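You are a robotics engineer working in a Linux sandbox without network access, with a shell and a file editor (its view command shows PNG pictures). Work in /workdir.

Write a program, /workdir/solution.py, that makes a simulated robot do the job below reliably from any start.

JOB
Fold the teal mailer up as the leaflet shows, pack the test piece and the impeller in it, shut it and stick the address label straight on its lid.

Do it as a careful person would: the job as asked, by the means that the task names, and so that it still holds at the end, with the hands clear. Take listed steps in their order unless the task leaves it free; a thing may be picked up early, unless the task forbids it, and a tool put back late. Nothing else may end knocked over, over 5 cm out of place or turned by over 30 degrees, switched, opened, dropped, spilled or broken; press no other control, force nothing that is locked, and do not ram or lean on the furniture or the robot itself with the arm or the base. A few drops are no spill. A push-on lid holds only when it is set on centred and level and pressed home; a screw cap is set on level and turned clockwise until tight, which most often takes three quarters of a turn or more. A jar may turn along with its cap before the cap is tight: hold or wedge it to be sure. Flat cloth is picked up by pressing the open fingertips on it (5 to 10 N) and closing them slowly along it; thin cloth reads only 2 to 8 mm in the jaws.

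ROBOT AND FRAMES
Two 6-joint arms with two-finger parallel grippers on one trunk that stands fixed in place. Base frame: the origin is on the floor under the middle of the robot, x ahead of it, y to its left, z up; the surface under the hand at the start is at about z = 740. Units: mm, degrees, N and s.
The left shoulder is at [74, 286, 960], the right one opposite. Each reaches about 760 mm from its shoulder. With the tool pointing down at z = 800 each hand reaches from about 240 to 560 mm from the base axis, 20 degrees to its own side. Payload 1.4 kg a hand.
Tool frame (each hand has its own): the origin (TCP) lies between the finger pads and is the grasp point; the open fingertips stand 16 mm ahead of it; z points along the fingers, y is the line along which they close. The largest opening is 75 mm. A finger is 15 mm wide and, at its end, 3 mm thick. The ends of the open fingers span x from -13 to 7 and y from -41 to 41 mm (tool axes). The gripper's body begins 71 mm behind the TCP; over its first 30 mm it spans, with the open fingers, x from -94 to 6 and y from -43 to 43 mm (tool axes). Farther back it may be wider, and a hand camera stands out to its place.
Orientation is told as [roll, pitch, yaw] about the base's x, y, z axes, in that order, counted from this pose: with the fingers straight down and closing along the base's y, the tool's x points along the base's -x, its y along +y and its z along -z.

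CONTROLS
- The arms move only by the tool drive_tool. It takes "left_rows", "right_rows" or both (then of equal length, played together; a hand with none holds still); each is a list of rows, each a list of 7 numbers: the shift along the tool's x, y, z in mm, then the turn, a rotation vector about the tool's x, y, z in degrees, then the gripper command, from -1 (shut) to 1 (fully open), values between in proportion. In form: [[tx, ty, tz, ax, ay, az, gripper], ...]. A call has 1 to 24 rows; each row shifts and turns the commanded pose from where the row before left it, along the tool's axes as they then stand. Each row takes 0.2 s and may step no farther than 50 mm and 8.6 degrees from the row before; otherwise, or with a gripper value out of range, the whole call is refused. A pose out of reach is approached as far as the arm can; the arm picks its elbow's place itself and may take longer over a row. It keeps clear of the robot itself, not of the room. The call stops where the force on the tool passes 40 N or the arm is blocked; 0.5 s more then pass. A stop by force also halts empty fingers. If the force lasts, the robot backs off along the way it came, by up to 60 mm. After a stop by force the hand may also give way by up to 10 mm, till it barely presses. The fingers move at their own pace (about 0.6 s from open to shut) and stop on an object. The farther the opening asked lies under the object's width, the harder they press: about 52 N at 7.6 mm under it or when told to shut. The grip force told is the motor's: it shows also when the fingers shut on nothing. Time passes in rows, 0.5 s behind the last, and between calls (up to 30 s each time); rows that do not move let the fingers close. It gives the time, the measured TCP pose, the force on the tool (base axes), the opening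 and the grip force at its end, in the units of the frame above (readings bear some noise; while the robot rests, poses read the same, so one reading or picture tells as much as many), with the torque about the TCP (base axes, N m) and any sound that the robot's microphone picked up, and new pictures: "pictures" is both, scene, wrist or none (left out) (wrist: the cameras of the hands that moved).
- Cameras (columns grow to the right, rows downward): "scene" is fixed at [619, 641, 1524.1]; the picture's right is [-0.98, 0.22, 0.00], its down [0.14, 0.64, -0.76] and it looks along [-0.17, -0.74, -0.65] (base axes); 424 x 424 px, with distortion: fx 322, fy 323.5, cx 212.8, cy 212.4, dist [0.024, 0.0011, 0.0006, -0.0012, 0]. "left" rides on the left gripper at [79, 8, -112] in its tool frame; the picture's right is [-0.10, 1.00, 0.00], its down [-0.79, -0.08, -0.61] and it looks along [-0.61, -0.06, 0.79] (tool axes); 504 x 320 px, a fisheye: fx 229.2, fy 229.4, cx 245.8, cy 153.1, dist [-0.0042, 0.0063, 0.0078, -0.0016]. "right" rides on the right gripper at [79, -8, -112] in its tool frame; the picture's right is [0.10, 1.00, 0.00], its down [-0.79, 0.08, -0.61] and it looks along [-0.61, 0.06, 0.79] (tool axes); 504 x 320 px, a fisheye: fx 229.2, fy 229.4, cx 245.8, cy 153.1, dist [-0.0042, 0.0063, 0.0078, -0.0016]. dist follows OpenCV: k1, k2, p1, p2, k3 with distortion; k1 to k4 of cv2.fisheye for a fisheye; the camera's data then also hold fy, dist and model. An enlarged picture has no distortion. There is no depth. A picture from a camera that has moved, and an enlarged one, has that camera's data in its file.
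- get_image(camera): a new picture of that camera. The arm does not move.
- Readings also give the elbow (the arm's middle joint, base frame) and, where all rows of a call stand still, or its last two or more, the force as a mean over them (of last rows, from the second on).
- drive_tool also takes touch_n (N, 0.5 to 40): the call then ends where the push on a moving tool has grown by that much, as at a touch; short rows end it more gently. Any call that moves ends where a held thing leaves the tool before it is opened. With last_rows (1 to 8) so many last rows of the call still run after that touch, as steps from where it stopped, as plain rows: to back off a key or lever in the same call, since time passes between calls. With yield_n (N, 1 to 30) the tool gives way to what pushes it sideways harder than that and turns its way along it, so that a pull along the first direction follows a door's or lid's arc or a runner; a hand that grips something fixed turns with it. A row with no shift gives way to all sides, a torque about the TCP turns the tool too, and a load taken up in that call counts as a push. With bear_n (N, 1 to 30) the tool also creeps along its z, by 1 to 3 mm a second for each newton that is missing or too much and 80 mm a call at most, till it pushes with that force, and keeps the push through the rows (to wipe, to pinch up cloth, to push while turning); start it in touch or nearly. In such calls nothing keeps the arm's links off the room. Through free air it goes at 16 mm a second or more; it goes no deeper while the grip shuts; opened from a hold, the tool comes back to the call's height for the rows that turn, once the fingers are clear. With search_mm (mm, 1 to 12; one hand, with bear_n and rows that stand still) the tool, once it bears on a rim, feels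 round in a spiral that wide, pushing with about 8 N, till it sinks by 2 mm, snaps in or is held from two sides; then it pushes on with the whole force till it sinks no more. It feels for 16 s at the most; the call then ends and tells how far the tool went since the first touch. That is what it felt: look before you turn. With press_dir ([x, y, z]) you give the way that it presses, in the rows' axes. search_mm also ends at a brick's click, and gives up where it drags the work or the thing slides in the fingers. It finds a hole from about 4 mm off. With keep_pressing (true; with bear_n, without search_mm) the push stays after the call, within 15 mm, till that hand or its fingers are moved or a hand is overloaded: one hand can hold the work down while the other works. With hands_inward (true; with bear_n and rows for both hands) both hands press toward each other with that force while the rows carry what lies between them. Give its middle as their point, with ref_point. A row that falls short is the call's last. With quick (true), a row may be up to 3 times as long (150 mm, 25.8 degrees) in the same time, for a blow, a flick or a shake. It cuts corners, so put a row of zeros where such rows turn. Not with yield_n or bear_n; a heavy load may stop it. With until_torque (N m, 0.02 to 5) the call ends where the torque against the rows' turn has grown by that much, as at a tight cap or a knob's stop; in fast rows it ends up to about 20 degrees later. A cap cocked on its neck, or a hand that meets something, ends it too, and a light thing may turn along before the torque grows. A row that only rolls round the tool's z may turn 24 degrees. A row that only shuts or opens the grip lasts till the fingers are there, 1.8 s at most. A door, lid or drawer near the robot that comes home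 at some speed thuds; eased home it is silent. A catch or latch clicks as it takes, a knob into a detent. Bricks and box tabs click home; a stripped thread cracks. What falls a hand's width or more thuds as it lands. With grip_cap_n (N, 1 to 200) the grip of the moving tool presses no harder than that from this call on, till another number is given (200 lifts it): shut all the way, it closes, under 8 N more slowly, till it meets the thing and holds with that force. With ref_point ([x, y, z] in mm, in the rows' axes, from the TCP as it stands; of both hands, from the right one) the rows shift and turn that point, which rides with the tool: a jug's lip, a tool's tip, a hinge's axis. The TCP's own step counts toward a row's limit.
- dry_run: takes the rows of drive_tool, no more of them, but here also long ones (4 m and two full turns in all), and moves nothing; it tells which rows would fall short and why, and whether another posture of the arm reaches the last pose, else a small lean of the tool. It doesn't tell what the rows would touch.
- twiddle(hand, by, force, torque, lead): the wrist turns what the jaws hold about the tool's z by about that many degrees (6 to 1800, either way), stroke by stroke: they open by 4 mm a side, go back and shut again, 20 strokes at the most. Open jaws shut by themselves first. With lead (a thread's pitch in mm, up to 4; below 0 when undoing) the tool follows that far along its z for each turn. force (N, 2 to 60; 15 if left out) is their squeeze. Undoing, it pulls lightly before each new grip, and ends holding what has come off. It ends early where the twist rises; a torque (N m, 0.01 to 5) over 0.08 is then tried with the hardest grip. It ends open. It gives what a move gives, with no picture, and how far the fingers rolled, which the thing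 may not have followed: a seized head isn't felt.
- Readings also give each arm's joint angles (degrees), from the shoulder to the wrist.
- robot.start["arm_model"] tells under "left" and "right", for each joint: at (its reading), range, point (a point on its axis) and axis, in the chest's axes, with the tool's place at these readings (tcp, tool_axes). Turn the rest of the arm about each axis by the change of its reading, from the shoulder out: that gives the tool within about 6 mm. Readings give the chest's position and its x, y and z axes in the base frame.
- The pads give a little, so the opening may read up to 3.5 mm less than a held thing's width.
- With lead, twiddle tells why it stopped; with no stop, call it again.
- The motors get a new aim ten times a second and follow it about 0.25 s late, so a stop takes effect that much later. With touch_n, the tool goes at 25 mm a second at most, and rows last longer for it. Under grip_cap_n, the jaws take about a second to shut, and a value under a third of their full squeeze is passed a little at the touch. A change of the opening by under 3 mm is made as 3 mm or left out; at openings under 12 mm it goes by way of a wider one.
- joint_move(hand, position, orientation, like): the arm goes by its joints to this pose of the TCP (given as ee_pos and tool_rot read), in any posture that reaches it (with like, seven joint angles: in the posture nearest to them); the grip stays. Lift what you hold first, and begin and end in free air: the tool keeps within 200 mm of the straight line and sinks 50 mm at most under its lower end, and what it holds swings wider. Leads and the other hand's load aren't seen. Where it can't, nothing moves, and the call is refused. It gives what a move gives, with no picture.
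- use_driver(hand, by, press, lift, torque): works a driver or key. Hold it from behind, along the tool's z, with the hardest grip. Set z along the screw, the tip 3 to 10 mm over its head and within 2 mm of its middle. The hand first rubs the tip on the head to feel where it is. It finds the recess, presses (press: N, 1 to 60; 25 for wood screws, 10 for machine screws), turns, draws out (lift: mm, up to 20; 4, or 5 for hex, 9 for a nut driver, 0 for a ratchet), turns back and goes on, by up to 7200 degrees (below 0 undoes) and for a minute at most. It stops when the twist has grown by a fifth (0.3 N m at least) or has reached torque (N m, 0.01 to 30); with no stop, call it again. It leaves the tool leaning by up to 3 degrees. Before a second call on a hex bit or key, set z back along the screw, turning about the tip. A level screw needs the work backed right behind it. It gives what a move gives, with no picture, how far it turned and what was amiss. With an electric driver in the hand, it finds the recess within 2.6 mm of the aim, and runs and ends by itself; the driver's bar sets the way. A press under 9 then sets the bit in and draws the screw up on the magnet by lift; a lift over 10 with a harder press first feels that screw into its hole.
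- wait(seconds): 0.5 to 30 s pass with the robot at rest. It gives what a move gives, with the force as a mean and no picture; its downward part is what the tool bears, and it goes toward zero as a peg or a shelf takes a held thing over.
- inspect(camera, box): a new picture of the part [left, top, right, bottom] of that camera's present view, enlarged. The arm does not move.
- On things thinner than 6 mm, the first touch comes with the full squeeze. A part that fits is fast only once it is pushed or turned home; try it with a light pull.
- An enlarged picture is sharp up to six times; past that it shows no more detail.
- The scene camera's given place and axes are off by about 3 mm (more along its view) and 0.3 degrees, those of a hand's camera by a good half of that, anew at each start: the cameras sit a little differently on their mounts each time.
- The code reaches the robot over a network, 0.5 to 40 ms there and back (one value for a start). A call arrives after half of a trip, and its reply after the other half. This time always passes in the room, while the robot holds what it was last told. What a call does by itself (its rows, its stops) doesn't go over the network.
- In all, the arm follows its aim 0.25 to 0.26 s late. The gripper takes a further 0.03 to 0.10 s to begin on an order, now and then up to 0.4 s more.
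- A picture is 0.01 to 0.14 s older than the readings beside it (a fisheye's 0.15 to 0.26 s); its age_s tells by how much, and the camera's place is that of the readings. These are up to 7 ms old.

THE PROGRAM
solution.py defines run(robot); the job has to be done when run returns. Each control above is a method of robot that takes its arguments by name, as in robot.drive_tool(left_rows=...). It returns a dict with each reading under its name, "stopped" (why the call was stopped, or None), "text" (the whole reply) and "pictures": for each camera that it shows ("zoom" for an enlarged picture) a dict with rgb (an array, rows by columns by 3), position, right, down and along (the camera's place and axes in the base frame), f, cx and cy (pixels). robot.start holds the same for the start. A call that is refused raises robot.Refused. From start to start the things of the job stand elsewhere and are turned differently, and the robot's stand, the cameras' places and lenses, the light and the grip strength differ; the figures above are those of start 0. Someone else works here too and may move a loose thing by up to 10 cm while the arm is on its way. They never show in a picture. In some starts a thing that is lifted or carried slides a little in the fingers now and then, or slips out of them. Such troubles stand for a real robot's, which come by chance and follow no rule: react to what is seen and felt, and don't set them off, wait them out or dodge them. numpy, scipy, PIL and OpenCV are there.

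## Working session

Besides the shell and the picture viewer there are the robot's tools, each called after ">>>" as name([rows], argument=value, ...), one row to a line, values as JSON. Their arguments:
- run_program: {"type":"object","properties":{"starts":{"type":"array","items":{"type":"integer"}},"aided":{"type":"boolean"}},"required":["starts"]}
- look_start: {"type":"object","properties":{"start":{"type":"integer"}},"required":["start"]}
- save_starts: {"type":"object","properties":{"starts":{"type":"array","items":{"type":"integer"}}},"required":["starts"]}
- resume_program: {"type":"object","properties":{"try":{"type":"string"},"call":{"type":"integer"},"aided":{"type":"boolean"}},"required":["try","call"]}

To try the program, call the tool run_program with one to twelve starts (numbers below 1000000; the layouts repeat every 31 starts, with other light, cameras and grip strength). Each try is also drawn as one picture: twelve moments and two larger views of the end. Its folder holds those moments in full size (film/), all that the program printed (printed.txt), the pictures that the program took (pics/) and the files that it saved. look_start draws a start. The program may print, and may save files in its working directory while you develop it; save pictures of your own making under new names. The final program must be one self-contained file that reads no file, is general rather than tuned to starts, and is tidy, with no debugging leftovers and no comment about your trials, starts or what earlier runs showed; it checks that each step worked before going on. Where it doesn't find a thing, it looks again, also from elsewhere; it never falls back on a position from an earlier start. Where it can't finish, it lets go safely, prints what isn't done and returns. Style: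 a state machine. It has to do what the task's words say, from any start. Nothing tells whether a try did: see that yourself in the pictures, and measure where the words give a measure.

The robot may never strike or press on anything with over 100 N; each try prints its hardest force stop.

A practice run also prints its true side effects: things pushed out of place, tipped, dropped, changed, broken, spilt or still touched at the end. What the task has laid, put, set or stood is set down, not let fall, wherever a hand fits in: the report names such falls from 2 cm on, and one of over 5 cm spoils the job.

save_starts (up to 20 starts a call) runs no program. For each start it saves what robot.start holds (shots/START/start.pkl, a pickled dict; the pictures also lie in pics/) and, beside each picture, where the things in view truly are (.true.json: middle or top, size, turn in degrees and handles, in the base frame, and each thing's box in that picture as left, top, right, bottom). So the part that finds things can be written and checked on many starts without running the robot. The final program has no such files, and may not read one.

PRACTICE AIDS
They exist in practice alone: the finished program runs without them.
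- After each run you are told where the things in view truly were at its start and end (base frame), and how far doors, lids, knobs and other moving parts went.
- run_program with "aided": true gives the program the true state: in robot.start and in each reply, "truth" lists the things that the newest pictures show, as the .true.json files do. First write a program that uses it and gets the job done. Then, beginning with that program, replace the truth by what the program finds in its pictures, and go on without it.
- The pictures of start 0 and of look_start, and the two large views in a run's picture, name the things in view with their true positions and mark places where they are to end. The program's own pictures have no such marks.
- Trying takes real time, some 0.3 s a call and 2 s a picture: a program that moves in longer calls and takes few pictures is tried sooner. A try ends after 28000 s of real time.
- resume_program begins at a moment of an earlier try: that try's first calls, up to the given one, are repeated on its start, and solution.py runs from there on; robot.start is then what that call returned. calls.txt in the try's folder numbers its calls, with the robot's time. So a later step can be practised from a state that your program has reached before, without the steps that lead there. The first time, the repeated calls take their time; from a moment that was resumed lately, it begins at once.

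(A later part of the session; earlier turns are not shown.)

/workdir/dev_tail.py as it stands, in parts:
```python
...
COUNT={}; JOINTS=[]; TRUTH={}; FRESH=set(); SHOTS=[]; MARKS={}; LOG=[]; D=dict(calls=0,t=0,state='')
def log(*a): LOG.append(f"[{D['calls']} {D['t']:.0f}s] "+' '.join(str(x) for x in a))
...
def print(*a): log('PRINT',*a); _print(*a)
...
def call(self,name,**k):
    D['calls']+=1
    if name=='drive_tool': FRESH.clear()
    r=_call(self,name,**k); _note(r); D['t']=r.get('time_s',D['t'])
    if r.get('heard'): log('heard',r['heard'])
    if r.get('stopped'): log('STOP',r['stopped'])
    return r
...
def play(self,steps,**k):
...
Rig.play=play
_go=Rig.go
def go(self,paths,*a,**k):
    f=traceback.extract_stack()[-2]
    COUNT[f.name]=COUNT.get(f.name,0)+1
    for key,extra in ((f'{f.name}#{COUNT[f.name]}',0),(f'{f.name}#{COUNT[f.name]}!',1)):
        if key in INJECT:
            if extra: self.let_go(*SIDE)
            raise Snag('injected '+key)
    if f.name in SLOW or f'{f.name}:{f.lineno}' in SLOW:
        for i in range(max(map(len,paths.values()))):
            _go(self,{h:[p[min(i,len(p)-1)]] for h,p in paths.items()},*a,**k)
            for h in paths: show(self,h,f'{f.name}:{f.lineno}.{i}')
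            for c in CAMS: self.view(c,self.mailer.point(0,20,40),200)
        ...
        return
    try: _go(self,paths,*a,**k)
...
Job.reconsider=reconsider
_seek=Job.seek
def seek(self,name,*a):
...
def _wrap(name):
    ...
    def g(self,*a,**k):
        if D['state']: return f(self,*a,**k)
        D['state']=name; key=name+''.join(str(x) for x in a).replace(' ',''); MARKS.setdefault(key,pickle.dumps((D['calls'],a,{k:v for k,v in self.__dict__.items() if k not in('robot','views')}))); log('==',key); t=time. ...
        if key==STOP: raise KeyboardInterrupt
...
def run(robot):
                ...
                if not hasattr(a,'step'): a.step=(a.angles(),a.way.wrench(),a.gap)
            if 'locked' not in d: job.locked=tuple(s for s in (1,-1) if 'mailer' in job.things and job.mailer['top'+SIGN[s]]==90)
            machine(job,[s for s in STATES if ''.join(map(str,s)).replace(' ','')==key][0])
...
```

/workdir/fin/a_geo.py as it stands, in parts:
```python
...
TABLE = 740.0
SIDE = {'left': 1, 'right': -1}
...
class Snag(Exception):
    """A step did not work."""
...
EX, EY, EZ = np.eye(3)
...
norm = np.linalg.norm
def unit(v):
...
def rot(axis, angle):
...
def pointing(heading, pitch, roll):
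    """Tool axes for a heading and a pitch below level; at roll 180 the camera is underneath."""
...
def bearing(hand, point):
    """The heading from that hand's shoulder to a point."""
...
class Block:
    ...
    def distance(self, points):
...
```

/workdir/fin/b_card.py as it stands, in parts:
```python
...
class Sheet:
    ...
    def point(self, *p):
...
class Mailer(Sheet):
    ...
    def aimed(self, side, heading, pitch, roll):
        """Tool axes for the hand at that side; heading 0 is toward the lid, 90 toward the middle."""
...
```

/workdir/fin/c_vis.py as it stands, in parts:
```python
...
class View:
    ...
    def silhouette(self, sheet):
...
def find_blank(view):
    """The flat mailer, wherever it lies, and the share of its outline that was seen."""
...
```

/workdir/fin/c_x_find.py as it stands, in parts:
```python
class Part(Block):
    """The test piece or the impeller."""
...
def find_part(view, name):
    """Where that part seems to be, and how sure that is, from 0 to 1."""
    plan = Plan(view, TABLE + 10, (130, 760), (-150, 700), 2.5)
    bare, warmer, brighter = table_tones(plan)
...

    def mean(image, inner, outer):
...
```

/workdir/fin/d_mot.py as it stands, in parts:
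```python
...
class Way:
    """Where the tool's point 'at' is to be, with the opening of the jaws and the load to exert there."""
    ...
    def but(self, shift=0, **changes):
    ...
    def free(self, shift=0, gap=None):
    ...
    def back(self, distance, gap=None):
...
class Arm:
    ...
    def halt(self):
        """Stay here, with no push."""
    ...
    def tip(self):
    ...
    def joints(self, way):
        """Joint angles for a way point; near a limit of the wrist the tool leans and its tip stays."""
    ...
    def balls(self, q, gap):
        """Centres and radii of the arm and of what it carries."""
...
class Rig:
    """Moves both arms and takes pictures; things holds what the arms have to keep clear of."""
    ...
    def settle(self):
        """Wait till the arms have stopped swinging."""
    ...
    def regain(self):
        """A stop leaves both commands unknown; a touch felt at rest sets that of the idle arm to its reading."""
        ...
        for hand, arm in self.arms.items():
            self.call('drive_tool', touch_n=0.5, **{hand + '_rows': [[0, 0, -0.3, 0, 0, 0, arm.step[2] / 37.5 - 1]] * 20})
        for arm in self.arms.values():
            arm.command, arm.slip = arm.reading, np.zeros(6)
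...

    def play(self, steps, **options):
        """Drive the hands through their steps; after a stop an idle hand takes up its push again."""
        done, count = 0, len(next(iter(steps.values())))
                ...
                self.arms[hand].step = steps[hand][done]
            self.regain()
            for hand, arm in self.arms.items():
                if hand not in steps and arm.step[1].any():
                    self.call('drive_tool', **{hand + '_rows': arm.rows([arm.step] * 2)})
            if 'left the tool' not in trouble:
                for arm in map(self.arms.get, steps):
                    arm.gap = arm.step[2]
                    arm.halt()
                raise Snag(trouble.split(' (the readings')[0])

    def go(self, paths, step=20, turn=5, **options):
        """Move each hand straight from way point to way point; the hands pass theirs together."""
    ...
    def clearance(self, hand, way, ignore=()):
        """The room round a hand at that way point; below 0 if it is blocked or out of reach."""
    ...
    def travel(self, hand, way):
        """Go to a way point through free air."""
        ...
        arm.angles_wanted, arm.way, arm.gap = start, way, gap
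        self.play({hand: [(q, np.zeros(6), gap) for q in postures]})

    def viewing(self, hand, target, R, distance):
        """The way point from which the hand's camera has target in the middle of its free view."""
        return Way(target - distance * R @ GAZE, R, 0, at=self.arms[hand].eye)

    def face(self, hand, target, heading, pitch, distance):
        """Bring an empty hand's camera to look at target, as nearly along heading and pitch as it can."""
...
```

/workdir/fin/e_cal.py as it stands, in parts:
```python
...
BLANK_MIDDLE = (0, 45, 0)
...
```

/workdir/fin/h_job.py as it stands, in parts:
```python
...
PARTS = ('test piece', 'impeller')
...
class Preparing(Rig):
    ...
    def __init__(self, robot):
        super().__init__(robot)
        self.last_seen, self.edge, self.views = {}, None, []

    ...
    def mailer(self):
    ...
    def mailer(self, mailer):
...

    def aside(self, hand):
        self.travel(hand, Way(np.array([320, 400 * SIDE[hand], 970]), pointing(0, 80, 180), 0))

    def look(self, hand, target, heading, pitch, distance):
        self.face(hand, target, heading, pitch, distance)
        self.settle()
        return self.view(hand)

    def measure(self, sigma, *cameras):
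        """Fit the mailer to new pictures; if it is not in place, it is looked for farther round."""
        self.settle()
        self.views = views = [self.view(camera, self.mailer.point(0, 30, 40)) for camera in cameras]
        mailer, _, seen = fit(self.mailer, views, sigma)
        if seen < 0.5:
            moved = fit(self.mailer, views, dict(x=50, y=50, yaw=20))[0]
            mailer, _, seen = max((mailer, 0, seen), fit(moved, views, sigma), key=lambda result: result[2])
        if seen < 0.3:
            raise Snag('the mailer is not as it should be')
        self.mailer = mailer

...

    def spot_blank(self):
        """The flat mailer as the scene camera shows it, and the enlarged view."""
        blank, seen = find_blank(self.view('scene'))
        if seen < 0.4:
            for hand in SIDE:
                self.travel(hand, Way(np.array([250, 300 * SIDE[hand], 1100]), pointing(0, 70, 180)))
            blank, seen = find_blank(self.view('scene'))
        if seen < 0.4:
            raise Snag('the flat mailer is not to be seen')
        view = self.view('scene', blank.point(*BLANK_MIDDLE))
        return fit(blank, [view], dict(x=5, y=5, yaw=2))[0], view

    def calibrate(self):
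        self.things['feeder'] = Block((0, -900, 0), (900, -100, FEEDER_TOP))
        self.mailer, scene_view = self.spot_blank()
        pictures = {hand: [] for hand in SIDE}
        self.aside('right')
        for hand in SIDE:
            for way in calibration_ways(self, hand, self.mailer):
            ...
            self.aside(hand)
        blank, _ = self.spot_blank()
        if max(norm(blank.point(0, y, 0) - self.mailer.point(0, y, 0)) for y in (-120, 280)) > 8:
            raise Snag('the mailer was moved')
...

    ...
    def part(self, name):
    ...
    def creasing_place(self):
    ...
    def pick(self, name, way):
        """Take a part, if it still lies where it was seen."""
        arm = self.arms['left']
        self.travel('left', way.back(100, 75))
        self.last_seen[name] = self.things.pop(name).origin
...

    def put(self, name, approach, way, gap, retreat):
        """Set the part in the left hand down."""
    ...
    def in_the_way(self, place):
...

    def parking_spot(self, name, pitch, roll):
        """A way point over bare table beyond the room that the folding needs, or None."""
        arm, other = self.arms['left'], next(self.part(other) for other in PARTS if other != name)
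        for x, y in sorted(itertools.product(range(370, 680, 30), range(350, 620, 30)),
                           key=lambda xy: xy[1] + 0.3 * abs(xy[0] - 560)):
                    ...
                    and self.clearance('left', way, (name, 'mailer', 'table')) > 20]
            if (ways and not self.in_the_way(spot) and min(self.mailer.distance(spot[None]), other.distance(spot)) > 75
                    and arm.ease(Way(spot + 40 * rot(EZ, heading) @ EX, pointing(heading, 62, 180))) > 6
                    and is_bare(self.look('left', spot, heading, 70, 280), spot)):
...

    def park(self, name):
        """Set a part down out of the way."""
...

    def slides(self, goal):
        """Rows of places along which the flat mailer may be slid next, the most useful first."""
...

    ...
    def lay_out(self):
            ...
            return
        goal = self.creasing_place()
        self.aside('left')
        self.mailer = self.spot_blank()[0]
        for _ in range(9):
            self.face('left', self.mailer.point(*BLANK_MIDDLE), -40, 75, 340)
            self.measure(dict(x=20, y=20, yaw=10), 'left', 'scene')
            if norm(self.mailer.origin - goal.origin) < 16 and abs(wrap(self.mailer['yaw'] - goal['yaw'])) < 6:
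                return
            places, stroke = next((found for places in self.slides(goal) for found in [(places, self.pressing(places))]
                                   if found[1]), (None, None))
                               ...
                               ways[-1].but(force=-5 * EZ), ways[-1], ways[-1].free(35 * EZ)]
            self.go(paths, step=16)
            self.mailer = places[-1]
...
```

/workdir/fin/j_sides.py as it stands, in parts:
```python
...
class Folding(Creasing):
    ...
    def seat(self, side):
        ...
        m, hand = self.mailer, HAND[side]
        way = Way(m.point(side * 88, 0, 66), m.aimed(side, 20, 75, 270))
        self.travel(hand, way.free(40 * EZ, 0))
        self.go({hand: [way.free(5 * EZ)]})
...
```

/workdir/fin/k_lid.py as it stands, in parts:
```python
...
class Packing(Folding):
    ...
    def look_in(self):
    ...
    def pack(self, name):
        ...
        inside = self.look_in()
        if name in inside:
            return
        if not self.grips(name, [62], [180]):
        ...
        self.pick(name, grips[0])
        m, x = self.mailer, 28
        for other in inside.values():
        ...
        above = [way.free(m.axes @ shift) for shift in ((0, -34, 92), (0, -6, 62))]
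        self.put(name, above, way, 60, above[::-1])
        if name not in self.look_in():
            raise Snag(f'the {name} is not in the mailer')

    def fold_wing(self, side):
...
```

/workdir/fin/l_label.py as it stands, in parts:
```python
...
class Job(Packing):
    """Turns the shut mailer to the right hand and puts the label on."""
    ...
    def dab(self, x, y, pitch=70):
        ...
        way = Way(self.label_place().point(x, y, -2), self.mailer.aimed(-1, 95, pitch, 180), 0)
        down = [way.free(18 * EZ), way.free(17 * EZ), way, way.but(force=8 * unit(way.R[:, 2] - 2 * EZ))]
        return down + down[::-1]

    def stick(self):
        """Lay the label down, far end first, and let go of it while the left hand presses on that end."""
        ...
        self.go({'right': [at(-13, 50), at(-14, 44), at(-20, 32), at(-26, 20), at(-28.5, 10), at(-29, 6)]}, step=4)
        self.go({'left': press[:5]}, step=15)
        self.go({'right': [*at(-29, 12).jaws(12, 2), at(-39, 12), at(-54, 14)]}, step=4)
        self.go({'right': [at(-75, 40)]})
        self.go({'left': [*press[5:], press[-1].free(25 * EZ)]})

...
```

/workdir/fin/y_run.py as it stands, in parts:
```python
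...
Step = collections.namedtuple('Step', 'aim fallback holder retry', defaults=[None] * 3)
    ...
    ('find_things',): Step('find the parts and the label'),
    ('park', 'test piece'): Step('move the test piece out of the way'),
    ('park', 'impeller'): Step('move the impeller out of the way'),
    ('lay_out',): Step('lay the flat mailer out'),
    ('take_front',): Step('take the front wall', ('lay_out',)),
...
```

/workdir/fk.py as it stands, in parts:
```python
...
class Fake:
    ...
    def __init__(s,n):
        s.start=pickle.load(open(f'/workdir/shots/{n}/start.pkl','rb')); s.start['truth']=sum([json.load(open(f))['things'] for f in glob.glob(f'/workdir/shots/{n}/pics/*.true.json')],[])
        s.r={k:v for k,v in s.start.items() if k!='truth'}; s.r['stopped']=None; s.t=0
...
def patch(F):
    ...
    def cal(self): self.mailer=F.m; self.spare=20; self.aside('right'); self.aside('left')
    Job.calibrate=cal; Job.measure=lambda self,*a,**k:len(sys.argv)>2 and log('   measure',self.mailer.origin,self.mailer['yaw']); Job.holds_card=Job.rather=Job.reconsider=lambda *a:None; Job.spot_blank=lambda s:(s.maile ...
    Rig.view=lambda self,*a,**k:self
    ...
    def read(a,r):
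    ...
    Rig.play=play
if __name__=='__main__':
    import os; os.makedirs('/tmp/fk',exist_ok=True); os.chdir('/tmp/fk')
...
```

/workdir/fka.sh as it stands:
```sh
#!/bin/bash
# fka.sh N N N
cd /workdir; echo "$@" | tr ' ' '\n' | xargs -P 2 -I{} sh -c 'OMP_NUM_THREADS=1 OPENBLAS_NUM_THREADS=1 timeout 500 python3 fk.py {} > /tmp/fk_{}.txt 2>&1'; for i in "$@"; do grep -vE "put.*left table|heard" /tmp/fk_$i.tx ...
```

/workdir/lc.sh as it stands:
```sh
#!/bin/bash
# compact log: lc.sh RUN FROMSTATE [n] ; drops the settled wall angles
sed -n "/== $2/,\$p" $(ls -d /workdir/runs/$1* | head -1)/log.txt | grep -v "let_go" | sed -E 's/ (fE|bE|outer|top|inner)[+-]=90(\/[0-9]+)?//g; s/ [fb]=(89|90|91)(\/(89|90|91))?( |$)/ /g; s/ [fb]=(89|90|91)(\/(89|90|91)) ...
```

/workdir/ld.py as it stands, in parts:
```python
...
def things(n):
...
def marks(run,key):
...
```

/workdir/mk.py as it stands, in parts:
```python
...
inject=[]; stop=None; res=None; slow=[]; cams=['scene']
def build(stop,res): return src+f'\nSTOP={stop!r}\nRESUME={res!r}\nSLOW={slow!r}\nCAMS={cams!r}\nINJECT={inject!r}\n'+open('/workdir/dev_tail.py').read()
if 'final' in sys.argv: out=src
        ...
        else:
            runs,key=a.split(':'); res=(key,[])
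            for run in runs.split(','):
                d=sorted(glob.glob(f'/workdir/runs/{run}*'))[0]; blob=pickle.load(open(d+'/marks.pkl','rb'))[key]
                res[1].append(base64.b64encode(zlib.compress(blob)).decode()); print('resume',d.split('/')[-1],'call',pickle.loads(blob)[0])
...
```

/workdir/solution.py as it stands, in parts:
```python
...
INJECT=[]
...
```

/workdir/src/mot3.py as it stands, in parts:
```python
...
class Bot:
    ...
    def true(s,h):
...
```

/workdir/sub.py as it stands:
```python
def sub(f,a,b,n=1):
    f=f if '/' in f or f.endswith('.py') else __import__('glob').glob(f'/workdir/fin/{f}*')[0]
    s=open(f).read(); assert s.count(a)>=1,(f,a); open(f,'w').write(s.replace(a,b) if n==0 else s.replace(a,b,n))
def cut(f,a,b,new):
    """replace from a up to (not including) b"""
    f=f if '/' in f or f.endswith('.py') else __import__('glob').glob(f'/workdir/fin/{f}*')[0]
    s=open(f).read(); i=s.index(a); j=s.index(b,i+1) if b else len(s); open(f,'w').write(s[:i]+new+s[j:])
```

View /workdir/pics/m.png

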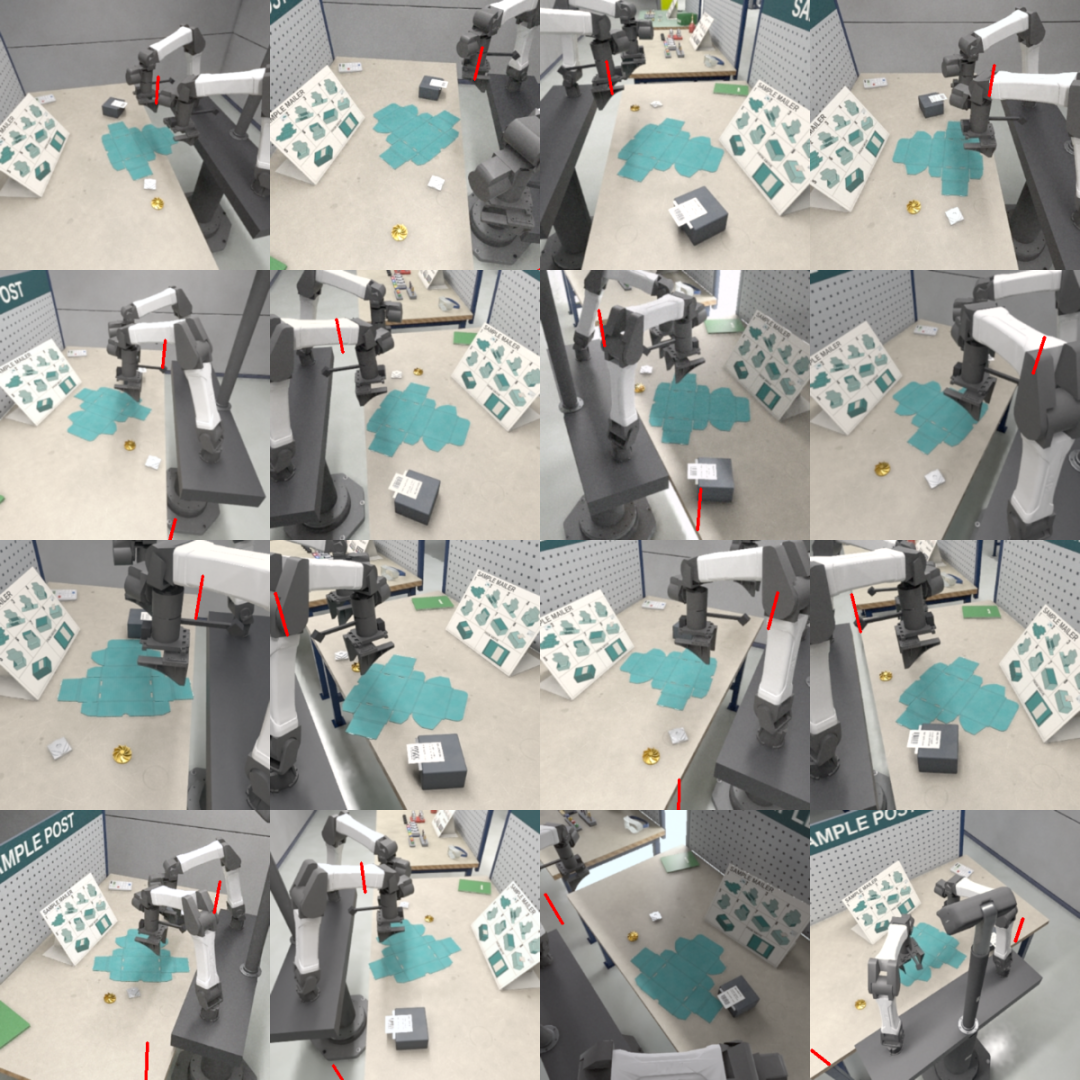

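```bash
cd /workdir; cat > /tmp/e3.py <<'EOF'
exec(open('/workdir/sub.py').read())
cut('d_', '''            self.regain()
            for hand, arm in self.arms.items():
                if hand not in steps''', "    def go(self", '''            self.regain()
            if 'left the tool' not in trouble:
                for arm in map(self.arms.get, steps):
                    arm.gap = arm.step[2]
                    arm.halt()
                raise Snag(trouble.split(' (the readings')[0])
            for hand, arm in self.arms.items():
                if hand not in steps and arm.step[1].any():
                    self.play({hand: [arm.step] * 2})

''')
sub('d_', '"""Drive the hands through their steps; after a stop an idle hand takes up its push again."""', '"""Drive the hands through their steps. Card that springs out of the jaws stops a call, but does no harm."""')
sub('d_', '''        self.play({hand: [(q, np.zeros(6), gap) for q in postures]})
''', '''        self.play({hand: [(q, np.zeros(6), gap) for q in postures]})
        if norm(arm.tip() - way.tip) > 18:
            self.settle()
        if norm(arm.tip() - way.tip) > 18:
            self.regain()
            self.go({name: [each.way.but()] for name, each in self.arms.items()})
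''')
sub('d_', '''            self.call('drive_tool', touch_n=0.5, **{hand + '_rows': [[0, 0, -0.3, 0, 0, 0, arm.step[2] / 37.5 - 1]] * 20})
''', '''            creep = [0, 0, -0.3, 0, 0, 0, arm.step[2] / 37.5 - 1]
            self.call('drive_tool', touch_n=0.5, **{hand + '_rows': [creep] * 20})
''')
cut('h_', "    def aside(self, hand):", "    def look(self", '''    def aside(self, hand):
        """Take a hand to that resting place in which it hides less of the table from the scene camera."""
        arm, eye = self.arms[hand], self.scene['position']
        sights = np.array([unit([x, y, TABLE] - eye) for x in range(250, 651, 50) for y in range(-250, 301, 50)])

        def hidden(way):
            centres, radii = arm.balls(arm.joints(way), 0)
            return np.any(norm(np.cross(sights[:, None], centres - eye), axis=-1) < radii, 1).sum() // 8

        self.travel(hand, min((Way(np.array([x, y * SIDE[hand], z]), pointing(heading * SIDE[hand], 80, 180), 0)
                               for x, y, z, heading in ((320, 400, 970, 0), (200, 560, 940, 62))), key=hidden))

''')
cut('h_', "    def spot_blank(self):", "    def calibrate(self):", '''    def spot_blank(self):
        """Find the flat mailer, wherever it lies: with the scene camera, or else with that of a hand."""
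        for hand in SIDE:
            self.aside(hand)
        for camera, y in (('scene', 0), ('left', 80), ('right', -80), ('left', 240)):
            if camera == 'scene':
                view = self.view(camera)
            else:
                view = self.look(camera, np.array([450, y, TABLE]), -30 * SIDE[camera], 65, 470)
                self.aside(camera)
            blank, seen = find_blank(view)
            if seen > 0.65 and view.hidden[view.silhouette(blank) > 0].mean() < 0.55:
                return blank
        raise Snag('the flat mailer is not to be seen')

''')
sub('h_', '''        self.mailer, scene_view = self.spot_blank()
        pictures = {hand: [] for hand in SIDE}
        self.aside('right')
''', '''        self.mailer, pictures = self.spot_blank(), {hand: [] for hand in SIDE}
        scene_view = self.view('scene', self.mailer.point(*BLANK_MIDDLE))
''')
sub('h_', "        blank, _ = self.spot_blank()\n", "        blank = self.spot_blank()\n")
sub('h_', "for y in (-120, 280)) > 8:", "for y in (-120, 280)) > 14:")
sub('h_', '''        goal = self.creasing_place()
        self.aside('left')
        self.mailer = self.spot_blank()[0]
        for _ in range(9):
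            self.face('left', self.mailer.point(*BLANK_MIDDLE), -40, 75, 340)
            self.measure(dict(x=20, y=20, yaw=10), 'left', 'scene')
''', '''        goal = self.creasing_place()
        for _ in range(12):
            self.face('left', self.mailer.point(*BLANK_MIDDLE), -40, 75, 340)
            try:
                self.measure(dict(x=20, y=20, yaw=10), 'left', 'scene', least=0.65)
            except Snag:
                self.mailer = self.spot_blank()
                continue
''')
sub('h_', "def measure(self, sigma, *cameras):", "def measure(self, sigma, *cameras, least=0.3):")
sub('h_', "        if seen < 0.5:\n            moved", "        if seen < least + 0.2:\n            moved")
sub('h_', "        if seen < 0.3:\n            raise Snag('the mailer is not", "        if seen < least:\n            raise Snag('the mailer is not")
sub('h_', "self.go(paths, step=16)", "self.go(paths, step=12)")
sub('h_', '''        arm, other = self.arms['left'], next(self.part(other) for other in PARTS if other != name)
''', '''        arm = self.arms['left']
''')
sub('h_', "and min(self.mailer.distance(spot[None]), other.distance(spot)) > 75\n", "and self.room_round(name, spot) > 75\n")
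sub('h_', '''    def parking_spot(self''', '''    def room_round(self, name, place):
        """The distance from a place on the table to the nearest thing but that part."""
        return min(thing.distance(place[None] + 10 * EZ)[0]
                   for other, thing in self.things.items() if other not in (name, 'table'))

    def parking_spot(self''')
cut('h_', "    def park(self, name):", "    def slides(self", '''    def move_away(self, name):
        """Set a part down out of the way; tells whether it could be taken."""
        for pitch, roll in itertools.product((62, 76, 90, 50), (180, 0)):
            grips = self.grips(name, [pitch], [roll])
            spot = grips and self.parking_spot(name, pitch, roll)
            if spot:
                way, parked = spot
                self.pick(name, grips[0])
                self.put(name, [way.free(50 * EZ)], way, 75, [way.back(80)])
                self.things[name] = parked
                return True

    def drag(self, name):
        """Draw a part that the jaws cannot get round into the open, under the fingertips."""
        place = self.part(name).origin
        goal = max((place + rot(EZ, heading) @ EX * 75 for heading in range(0, 360, 15)),
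                   key=lambda spot: min(self.room_round(name, spot), 90) - 0.3 * norm(spot - [450, 350, TABLE]))
        for pitch, turn in itertools.product((80, 62, 45), (0, 40, -40)):
            start, end = (Way(spot + 18 * EZ, pointing(bearing('left', place) + turn, pitch, 180), 0)
                          for spot in (place, goal))
            if min(self.clearance('left', way.free(up * EZ), [name]) for way in (start, end) for up in (0, 45)) > 5:
                self.travel('left', start.free(45 * EZ, 0))
                self.last_seen[name] = goal
                del self.things[name]
                self.go({'left': [start, start.but(force=-4 * EZ), end.but(force=2 * unit(goal - place) - 4 * EZ), end,
                                  end.free(45 * EZ)]}, step=10)
                return
        raise Snag(f'the {name} cannot be reached')

    def park(self):
        """Leave the loose parts out of the way, and where the left hand can take them for packing."""
        loose = [name for name in PARTS if name not in self.packed]
        for _ in range(6):
            amiss = [name for name in loose if self.in_the_way(self.part(name).origin) or not self.grips(name, [62], [180])]
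            if not amiss:
                return
            if not any(map(self.move_away, amiss)):
                self.drag(amiss[0])
        raise Snag('the parts cannot be moved out of the way')

''')
sub('h_', "        self.last_seen, self.edge, self.views = {}, None, []", "        self.last_seen, self.packed, self.edge, self.views = {}, set(), None, []")
cut('k_', "        if name in inside:\n", "        m, x = self.mailer, 28", '''        if name not in inside:
            self.put_in(name, inside)
            if name not in self.look_in():
                raise Snag(f'the {name} is not in the mailer')
        self.packed.add(name)

    def put_in(self, name, inside):
        if not self.grips(name, [62], [180]):
            self.park()
        self.pick(name, self.grips(name, [62], [180])[0])
''')
sub('k_', '''above[::-1])
        if name not in self.look_in():
            raise Snag(f'the {name} is not in the mailer')
''', '''above[::-1])
''')
sub('y_', '''    ('park', 'test piece'): Step('move the test piece out of the way'),
    ('park', 'impeller'): Step('move the impeller out of the way'),
''', '''    ('park',): Step('move the parts out of the way'),
''')
sub('j_', '''        way = Way(m.point(side * 88, 0, 66), m.aimed(side, 20, 75, 270))
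''', '''        way = max((Way(m.point(side * 88, 0, 66), m.aimed(side, *aim)) for aim in ((20, 75, 90), (40, 75, 270))),
                  key=self.arms[hand].ease)
''')
cut('l_', "        down = [way.free(18", "    def stick(self)", '''        down = [way.free(up * EZ) for up in (18, 17, 8, 3)]
        down += [way.but(force=push * unit(way.R[:, 2] - 2 * EZ)) for push in (0, 2, 4, 6, 8)]
        return down + down[::-2]

''')
sub('l_', "press[:5]", "press[:10]")
sub('l_', "press[5:]", "press[10:]")
sub('dev_tail.py', "    if r.get('stopped'): log('STOP',r['stopped'])", "    if r.get('stopped') and 'as was asked' not in r['stopped']: log('STOP',r['stopped'][:90])\n    if any('reach' in k for k in r): log('SHORT',[r[k] for k in r if 'reach' in k])")
sub('dev_tail.py', "            if 'locked' not in d:", "            if 'packed' not in d: job.packed=set()\n            if 'locked' not in d:")
sub('dev_tail.py', "_go=Rig.go", "_rg=Rig.regain\ndef regain(self): log('   regain',traceback.extract_stack()[-2].name); _rg(self)\nRig.regain=regain\n_go=Rig.go")
sub('mk.py', "blob=pickle.load(open(d+'/marks.pkl','rb'))[key]", "blob=pickle.load(open(d+'/marks.pkl','rb'))[key.split('>')[0]]")
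sub('mk.py', "res=(key,[])", "res=(key.split('>')[-1],[])")
sub('dev_tail.py', "MARKS.setdefault(key,pickle.dumps(", "MARKS.setdefault(key+('' if key not in MARKS else '_%d'%sum(k.startswith(key) for k in MARKS)),pickle.dumps(")
sub('fk.py', "Job.spot_blank=lambda s:(s.mailer,None)", "Job.spot_blank=lambda s:s.mailer")
EOF
python3 /tmp/e3.py; python3 mk.py && ./fka.sh 3 4; sed -n '/def pack/,/def fold_wing(/p' fin/k_lid.py
```

```text
2285 lines
--- 3 robot 564 cpu 49 calls 212
[183 477s]    grip [[ 0. -0.  1.]
 [ 0.  1.  0.]] 55
[185 484s]   ! peel 2012 right feeder -2
[190 498s]   ! stick 2054 arms 8
--- 4 robot 556 cpu 49 calls 210
[178 462s]    grip [[ 0.   0.  -1. ]
 [ 0.7  0.7  0. ]] 72
[179 467s]   ! peel 2011 right feeder 2
[180 469s]   ! peel 2012 right feeder -13
[182 475s]   ! peel 2013 right feeder 3
    def pack(self, name):
        self.aside('right')
        inside = self.look_in()
        if name not in inside:
            self.put_in(name, inside)
            if name not in self.look_in():
                raise Snag(f'the {name} is not in the mailer')
        self.packed.add(name)

    def put_in(self, name, inside):
        if not self.grips(name, [62], [180]):
            self.park()
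        self.pick(name, self.grips(name, [62], [180])[0])
        m, x = self.mailer, 28
        for other in inside.values():
            x = np.clip(other - np.copysign(61, other), -45, 45)
        way = Way(m.point(x, -6, 8), m.aimed(-1, 0, 62, 180))
        above = [way.free(m.axes @ shift) for shift in ((0, -34, 92), (0, -6, 62))]
        self.put(name, above, way, 60, above[::-1])

    def fold_wing(self, side):
```

```bash
cd /workdir; cat > /tmp/e4.py <<'EOF'
exec(open('/workdir/sub.py').read())
sub('h_', "for y in (-120, 280)) > 14:", "for y in (-120, 280)) > 8:")
sub('dev_tail.py', "_seek=Job.seek", '''if 'drag' in INJECT:
    _pk=Job.park
    def park(self):
        if 'd' not in COUNT:
            COUNT['d']=1
            for n in PARTS[::-1]: self.drag(n); self.part(n)
        return _pk(self)
    Job.park=park
_seek=Job.seek''')
EOF
python3 /tmp/e4.py; python3 mk.py "089_start65:parktestpiece>park" inject=drag stop=take_front
```

```text
resume 089_start65 call 112
2293 lines
```

>>> resume_program(try="089_start65", call=112, aided=true)

```text
start 65: the program ran to its end; ended at 290 s after 53 calls; force stops 0; side effects: none; picture: runs/090_start65/film.png
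truly, at the start (base frame, mm): teal mailer middle [544.0, -1.0, 741.0], turned 51.0 degrees; test piece middle [538.0, 310.0, 749.0], turned 69.0 degrees; teal mailer inside top [541.0, 1.0, 743.0], turned 51.0 degrees; impeller middle [651.0, 234.0, 749.0], turned 14.0 degrees; address label middle [353.0, -389.0, 815.0], turned -91.0 degrees; teal mailer left inner wall middle [422.0, -152.0, 741.0], turned to 0.0 degrees (shut 90.0, open 0.0); teal mailer left wall top middle [444.0, -126.0, 741.0], turned to 0.0 degrees (shut 90.0, open 0.0); teal mailer left back ear middle [404.0, -36.0, 741.0], turned to 0.0 degrees (shut 90.0, open 0.0); teal mailer left outer wall middle [465.0, -98.0, 741.0], turned to -0.0 degrees (shut 90.0, open 0.0); teal mailer left lid wing middle [342.0, 27.0, 741.0], turned to 0.0 degrees (shut 90.0, open 0.0); label feeder middle [391.0, -389.0, 777.0], turned -91.0 degrees; teal mailer left front ear middle [539.0, -145.0, 741.0], turned to -0.0 degrees (shut 90.0, open 0.0); teal mailer back wall middle [476.0, 54.0, 741.0], turned to -0.0 degrees (shut 90.0, open 0.0); teal mailer lid middle [409.0, 108.0, 741.0], turned to -0.0 degrees (shut 90.0, open 0.0); teal mailer tuck flap middle [344.0, 161.0, 741.0], turned to -0.0 degrees (shut 90.0, open 0.0); teal mailer front wall middle [612.0, -57.0, 741.0], turned to 0.0 degrees (shut 90.0, open 0.0)
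truly, at the end (base frame, mm): teal mailer middle [544.0, -1.0, 741.0], turned 51.0 degrees; test piece middle [553.0, 375.0, 749.0], turned 99.0 degrees; teal mailer inside top [541.0, 1.0, 743.0], turned 51.0 degrees; impeller middle [747.0, 228.0, 749.0], turned 14.0 degrees; address label middle [353.0, -389.0, 815.0], turned -91.0 degrees; label feeder middle [391.0, -389.0, 777.0], turned -91.0 degrees; teal mailer tuck flap middle [344.0, 161.0, 741.0], turned to -0.0 degrees (shut 90.0, open 0.0); teal mailer right lid wing middle [475.0, 191.0, 741.0], turned to 0.0 degrees (shut 90.0, open 0.0); teal mailer lid middle [409.0, 108.0, 741.0], turned to -0.0 degrees (shut 90.0, open 0.0); teal mailer right back ear middle [549.0, 143.0, 741.0], turned to 0.0 degrees (shut 90.0, open 0.0); teal mailer left lid wing middle [342.0, 27.0, 741.0], turned to 0.0 degrees (shut 90.0, open 0.0); teal mailer back wall middle [476.0, 54.0, 741.0], turned to -0.0 degrees (shut 90.0, open 0.0)
truly, parts that move: teal mailer left inner wall turns from 90 (shut) to 0 (open) degrees: 0 at the start, 0 to 0 on the way, 0 at the end; teal mailer left wall top turns from 90 (shut) to 0 (open) degrees: 0 at the start, 0 to 0 on the way, 0 at the end; teal mailer left back ear turns from 90 (shut) to 0 (open) degrees: 0 at the start, 0 to 0 on the way, 0 at the end; teal mailer left outer wall turns from 90 (shut) to 0 (open) degrees: -0 at the start, -0 to -0 on the way, -0 at the end; teal mailer left lid wing turns from 90 (shut) to 0 (open) degrees: 0 at the start, 0 to 0 on the way, 0 at the end; teal mailer left front ear turns from 90 (shut) to 0 (open) degrees: -0 at the start, -0 to -0 on the way, -0 at the end; teal mailer back wall turns from 90 (shut) to 0 (open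) degrees: -0 at the start, -0 to -0 on the way, -0 at the end; teal mailer lid turns from 90 (shut) to 0 (open) degrees: -0 at the start, -0 to -0 on the way, -0 at the end
Trying to move the parts out of the way: the impeller cannot be reached
Trying to move the parts out of the way: the impeller cannot be reached
Trying to move the parts out of the way: the impeller cannot be reached
Trying to move the parts out of the way: the impeller cannot be reached
Trying to move the parts out of the way: the impeller cannot be reached
Trying to move the parts out of the way: the impeller cannot be reached
Not done: move the parts out of the way, lay the flat mailer out, take the front wall, fold the back wall up, fold the front wall up, hold the front wall upright, turn the left ears in, hold the left ears, turn the right ears in, roll the right wall, hold the right wall, roll the left wall, bring the mailer near, pack the test piece, pack the impeller, turn the wings in, turn the flap in, shut the lid, turn the mailer, peel the label off, bring the label over the lid, lay the label on the lid, press the label on straight
```

```bash
cd /workdir; W=150 ./lc.sh 090_start65 park 16; ls runs/090_start65/ runs/090_start65/film | head -30; python3 sh.py 090_start65 0:8 4 0.6
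```

```text
== park
drag:1249 l tip [310.7 117.5 59. ] err [-1. 3.3 -4. ] push [-0.8 0.9 2.1] gap 0.0
seek impeller [757.5 232.5 740. ] err [10.5 4.5] yaw 0 14.0
drag:1249 l tip [226.1 276.8 61.3] err [-2.2 0. -1.7] push [0.1 0.3 1. ] gap 0.0
seek test piece [466.8 351.5 740. ] err [-5.2 4.5] yaw -21 69.0
pick:1186 l tip [221.8 282.9 53. ] err [-3. 3.4 -2. ] push [-0.1 0.1 0.9] gap 50.9
put:1196 l tip [297.2 235.3 4.5] err [-2.1 2.5 -0.5] push [0.1 -0.2 -1.9] gap 51.0
put:1200 l tip [270.9 259. 76.2] err [-0.4 1.3 0.6] push [-0.2 0.1 0.3] gap 75.0
end cpu 6 box 544,-1,51 err -1.4,1.9,0.0 
PRINT Trying to move the parts out of the way: the impeller cannot be reached
== park
end cpu 0 box 544,-1,51 err -1.4,1.9,0.0 
PRINT Trying to move the parts out of the way: the impeller cannot be reached
== park
end cpu 0 box 544,-1,51 err -1.4,1.9,0.0 
PRINT Trying to move the parts out of the way: the impeller cannot be reached
runs/090_start65/:
calls.txt
film
film.png
joints.pkl
log.txt
marks.pkl
pics
printed.txt
shots.pkl
solution.py

runs/090_start65/film:
00_0s.png
01_22s.png
02_40s.png
03_51s.png
04_72s.png
05_92s.png
06_114s.png
07_159s.png
08_187s.png
09_215s.png
10_254s.png
11_290s.png
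```

View /workdir/pics/m.png

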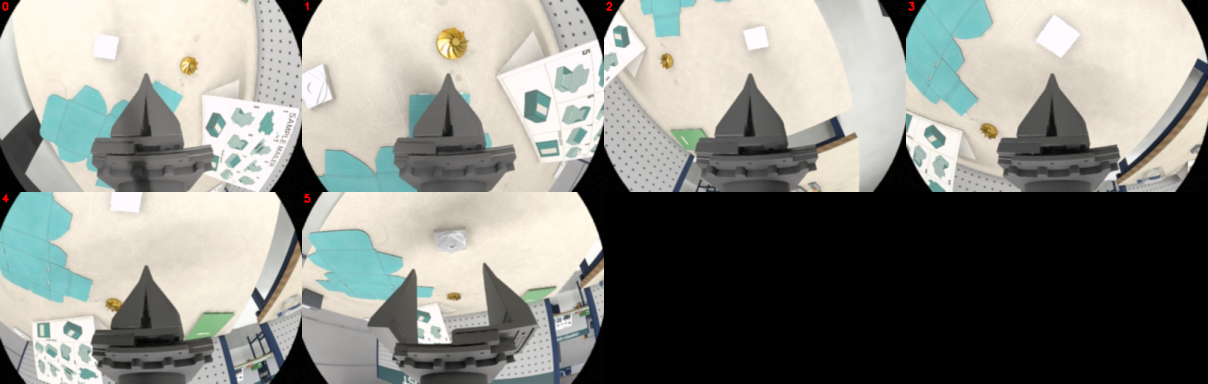

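```bash
cd /workdir; cat > /tmp/e5.py <<'EOF'
exec(open('/workdir/sub.py').read())
sub('c_x', "(130, 760), (-150, 700)", "(110, 850), (-150, 720)")
cut('h_', "        for pitch, turn in itertools.product((80, 62, 45)", "                self.travel('left', start.free(45", '''        for pitch, turn, roll in itertools.product((80, 62, 45, 32, 22, 100), (0, 40, -40, 80, -80), (180, 90, 270)):
            start, end = (Way(spot + 18 * EZ, pointing(bearing('left', place) + turn, pitch, roll), 0)
                          for spot in (place, goal))
            if min(self.clearance('left', way.free(up * EZ), (name, 'easel'))
                   for way in (start, end) for up in (0, 45)) > 5:
''')
EOF
python3 /tmp/e5.py; python3 mk.py; cat > /tmp/pk.py <<'EOF'
import sys; sys.argv=['x','3']
exec(open('/workdir/fk.py').read().split("if __name__")[0])
P=[]
for f in glob.glob('/workdir/shots/*/'):
    T={t['name']:t for g in glob.glob(f+'pics/*.true.json') for t in json.load(open(g))['things']}
    P+=[T[n]['centre'][:2] for n in PARTS if n in T]
P=np.unique(np.array(P),axis=0); print(len(P),P.min(0),P.max(0),np.sort(norm(P-[60,300],axis=1))[-6:],P[np.argsort(P[:,0])[:6]].tolist())
F=Fake(3); patch(F); job=Job(F); job.mailer=Mailer(x=500,y=-500); job.spare=20; job.aside('right'); job.aside('left')
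job.travel=job.go=lambda *a,**k:None
for x in (170,190,210,240,280,400,600,660,700,740,770,800):
    line=''
    for y in range(-40,601,40):
        job.things['test piece']=Part((x,y),25)
        if job.grips('test piece',[62],[180]): c='.'
        elif job.grips('test piece',[76,90,50],[180,0]): c='o'
        else:
            try: job.drag('test piece'); c='d'
            except Snag: c='X'
        line+=c
    print(x,line)
EOF
python3 /tmp/pk.py
```

```text
2294 lines
62 [211.  75.] [651. 429.] [519.3 533.  541.9 544.2 547.4 594.7] [[211.0, 80.0], [242.0, 75.0], [252.0, 141.0], [252.0, 265.0], [253.0, 183.0], [262.0, 139.0]]
170 XXXXXXXXXXXXooo..
190 ooooooooooooooo..
210 oooooooooooooo...
240 oooooooooooo.....
280 .................
400 .................
600 ooo.............o
660 ddddooo.....ooood
700 ddddddddddddddddd
740 ddddddddddddddddd
770 XXddddddddddddddX
800 XXXXXddddddddXXXX
```

```bash
cd /workdir; python3 mk.py "089_start65:parktestpiece>park" inject=drag stop=take_front
```

```text
resume 089_start65 call 112
2294 lines
```

>>> resume_program(try="089_start65", call=112, aided=true)

```text
start 65: the program ran to its end; ended at 275 s after 47 calls; force stops 1, the hardest at 40 N; side effects: none; picture: runs/091_start65/film.png
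truly, at the start (base frame, mm): teal mailer middle [544.0, -1.0, 741.0], turned 51.0 degrees; test piece middle [538.0, 310.0, 749.0], turned 69.0 degrees; teal mailer inside top [541.0, 1.0, 743.0], turned 51.0 degrees; impeller middle [651.0, 234.0, 749.0], turned 14.0 degrees; address label middle [353.0, -389.0, 815.0], turned -91.0 degrees; teal mailer left inner wall middle [422.0, -152.0, 741.0], turned to 0.0 degrees (shut 90.0, open 0.0); teal mailer left wall top middle [444.0, -126.0, 741.0], turned to 0.0 degrees (shut 90.0, open 0.0); teal mailer left back ear middle [404.0, -36.0, 741.0], turned to 0.0 degrees (shut 90.0, open 0.0); teal mailer left outer wall middle [465.0, -98.0, 741.0], turned to -0.0 degrees (shut 90.0, open 0.0); teal mailer left lid wing middle [342.0, 27.0, 741.0], turned to 0.0 degrees (shut 90.0, open 0.0); label feeder middle [391.0, -389.0, 777.0], turned -91.0 degrees; teal mailer left front ear middle [539.0, -145.0, 741.0], turned to -0.0 degrees (shut 90.0, open 0.0); teal mailer back wall middle [476.0, 54.0, 741.0], turned to -0.0 degrees (shut 90.0, open 0.0); teal mailer lid middle [409.0, 108.0, 741.0], turned to -0.0 degrees (shut 90.0, open 0.0); teal mailer tuck flap middle [344.0, 161.0, 741.0], turned to -0.0 degrees (shut 90.0, open 0.0); teal mailer front wall middle [612.0, -57.0, 741.0], turned to 0.0 degrees (shut 90.0, open 0.0)
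truly, at the end (base frame, mm): teal mailer middle [544.0, -1.0, 741.0], turned 51.0 degrees; test piece middle [550.0, 376.0, 749.0], turned 99.0 degrees; teal mailer inside top [541.0, 1.0, 743.0], turned 51.0 degrees; impeller middle [747.0, 228.0, 749.0], turned 14.0 degrees; address label middle [353.0, -389.0, 815.0], turned -91.0 degrees; label feeder middle [391.0, -389.0, 777.0], turned -91.0 degrees; teal mailer tuck flap middle [344.0, 161.0, 741.0], turned to -0.0 degrees (shut 90.0, open 0.0); teal mailer right lid wing middle [475.0, 191.0, 741.0], turned to 0.0 degrees (shut 90.0, open 0.0); teal mailer lid middle [409.0, 108.0, 741.0], turned to -0.0 degrees (shut 90.0, open 0.0); teal mailer right back ear middle [549.0, 143.0, 741.0], turned to 0.0 degrees (shut 90.0, open 0.0); teal mailer left lid wing middle [342.0, 27.0, 741.0], turned to 0.0 degrees (shut 90.0, open 0.0); teal mailer back wall middle [476.0, 54.0, 741.0], turned to -0.0 degrees (shut 90.0, open 0.0)
truly, parts that move: teal mailer left inner wall turns from 90 (shut) to 0 (open) degrees: 0 at the start, 0 to 0 on the way, 0 at the end; teal mailer left wall top turns from 90 (shut) to 0 (open) degrees: 0 at the start, 0 to 0 on the way, 0 at the end; teal mailer left back ear turns from 90 (shut) to 0 (open) degrees: 0 at the start, 0 to 0 on the way, 0 at the end; teal mailer left outer wall turns from 90 (shut) to 0 (open) degrees: -0 at the start, -0 to -0 on the way, -0 at the end; teal mailer left lid wing turns from 90 (shut) to 0 (open) degrees: 0 at the start, 0 to 0 on the way, 0 at the end; teal mailer left front ear turns from 90 (shut) to 0 (open) degrees: -0 at the start, -0 to -0 on the way, -0 at the end; teal mailer back wall turns from 90 (shut) to 0 (open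) degrees: -0 at the start, -0 to -0 on the way, -0 at the end; teal mailer lid turns from 90 (shut) to 0 (open) degrees: -0 at the start, -0 to -0 on the way, -0 at the end
Trying to move the parts out of the way: stopped in row 8 (left hand): the force on the tool passed its limit at 40 N
Trying to move the parts out of the way: the impeller cannot be reached
Trying to move the parts out of the way: the impeller cannot be reached
Trying to move the parts out of the way: the impeller cannot be reached
Trying to move the parts out of the way: the impeller cannot be reached
Trying to move the parts out of the way: the impeller cannot be reached
Not done: move the parts out of the way, lay the flat mailer out, take the front wall, fold the back wall up, fold the front wall up, hold the front wall upright, turn the left ears in, hold the left ears, turn the right ears in, roll the right wall, hold the right wall, roll the left wall, bring the mailer near, pack the test piece, pack the impeller, turn the wings in, turn the flap in, shut the lid, turn the mailer, peel the label off, bring the label over the lid, lay the label on the lid, press the label on straight
```

```bash
cd /workdir; W=120 ./lc.sh 091_start65 park 40
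```

```text
== park
STOP stopped in row 8 (left hand): the force on the tool passed its limit at 40 N (the readings
regain play
stopped at {'left': array([6.5, 66.2, 54. , 31.3, 90.5, -0.8]), 'right': array([-20.9, -0.1, 102.4, 66.3, 86.1, -20.5])}
drag:1250 l tip [244.6 83. 17.2] err [0. 0. 0.] push [0. 0. 0.] gap 0.0
end cpu 0 box 544,-1,51 err -1.4,1.9,0.0 
PRINT Trying to move the parts out of the way: stopped in row 8 (left hand): the force on the tool passed its limit at 4
== park
seek impeller [750. 235. 740.] err [3. 7.] yaw 0 14.0
pick:1186 l tip [237.8 207.2 50. ] err [-2.2 4.5 -5. ] push [-0.1 -0.2 0.9] gap 51.0
put:1196 l tip [297.6 237.4 3.3] err [-1.7 4.6 -1.7] push [0. -0.4 -1.8] gap 51.0
put:1200 l tip [272.4 260.9 71.4] err [1.1 3.2 -4.2] push [-1.1 0.4 2. ] gap 75.0
end cpu 4 box 544,-1,51 err -1.4,1.9,0.0 
PRINT Trying to move the parts out of the way: the impeller cannot be reached
== park
end cpu 1 box 544,-1,51 err -1.4,1.9,0.0 
PRINT Trying to move the parts out of the way: the impeller cannot be reached
== park
end cpu 1 box 544,-1,51 err -1.4,1.9,0.0 
PRINT Trying to move the parts out of the way: the impeller cannot be reached
== park
end cpu 1 box 544,-1,51 err -1.4,1.9,0.0 
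PRINT Trying to move the parts out of the way: the impeller cannot be reached
== park
end cpu 1 box 544,-1,51 err -1.4,1.9,0.0 
PRINT Trying to move the parts out of the way: the impeller cannot be reached
PRINT Not done: move the parts out of the way, lay the flat mailer out, take the front wall, fold the back wall up, fold
```

```bash
cd /workdir; cat > /tmp/dg.py <<'EOF'
import sys; sys.argv=['x','3']
exec(open('/workdir/fk.py').read().split("if __name__")[0])
M=pickle.load(open('/workdir/runs/091_start65/marks.pkl','rb')); print(list(M))
job=Job.__new__(Job); job.__dict__.update(pickle.loads(M['park_2'])[2]); name='impeller'
place=job.things[name].origin
goal = max((place + rot(EZ, heading) @ EX * 75 for heading in range(0, 360, 15)), key=lambda spot: min(job.room_round(name, spot), 90) - 0.3 * norm(spot - [450, 350, TABLE]))
print(place,goal,job.arms['left'].error)
for pitch in (45,38,32,27,22):
  for roll in (180,90,270):
    print(pitch,roll,[round(job.clearance('left',Way(s+(18+up)*EZ,pointing(bearing('left',place),pitch,roll),0),(name,'easel'))) for s in (place,goal) for up in (0,45)])
EOF
python3 /tmp/dg.py
```

```text
['park', 'park_1', 'park_2', 'park_3', 'park_4', 'park_5']
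[750. 235. 740.] [685.  272.5 740. ] [-0.2  1.  -0.1  2.7 -0.4  1.   8.1  3.2 -0.8  0.2 -0.8  0.1  0.7  0.3 -0.8 -0.1 -0.2 -0. ]
45 180 [-99, -99, 14, 59]
45 90 [14, 59, 14, 59]
45 270 [14, 59, 14, 59]
38 180 [14, 59, 14, 59]
38 90 [14, 59, 14, 59]
38 270 [14, 59, 14, 59]
32 180 [0, 45, 0, 45]
32 90 [14, 59, 14, 59]
32 270 [14, 59, 14, 59]
27 180 [-15, 30, -15, 30]
27 90 [13, 58, 13, 53]
27 270 [13, 58, 13, 58]
22 180 [-29, 16, -29, 16]
22 90 [13, 58, 10, 45]
22 270 [7, 52, 7, 52]
```

```bash
cd /workdir; cat > /tmp/e6.py <<'EOF'
exec(open('/workdir/sub.py').read())
sub('h_', "way.free(up * EZ), (name, 'easel'))", "way.free(up * EZ, 0), (name, 'easel'))")
sub('h_', "(80, 62, 45, 32, 22, 100)", "(80, 62, 45, 38, 28, 100)")
cut('h_', "                self.go({'left': [start, start.but(force=-4", "                return\n", '''                self.go({'left': [*(start.but(force=-push * EZ) for push in np.linspace(0, 4, 7)),
                                  end.but(force=2 * unit(goal - place) - 4 * EZ), end, end.free(45 * EZ)]}, step=7)
''')
EOF
python3 /tmp/e6.py; python3 mk.py "089_start65:parktestpiece>park" inject=drag stop=take_front
```

```text
resume 089_start65 call 112
2294 lines
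```

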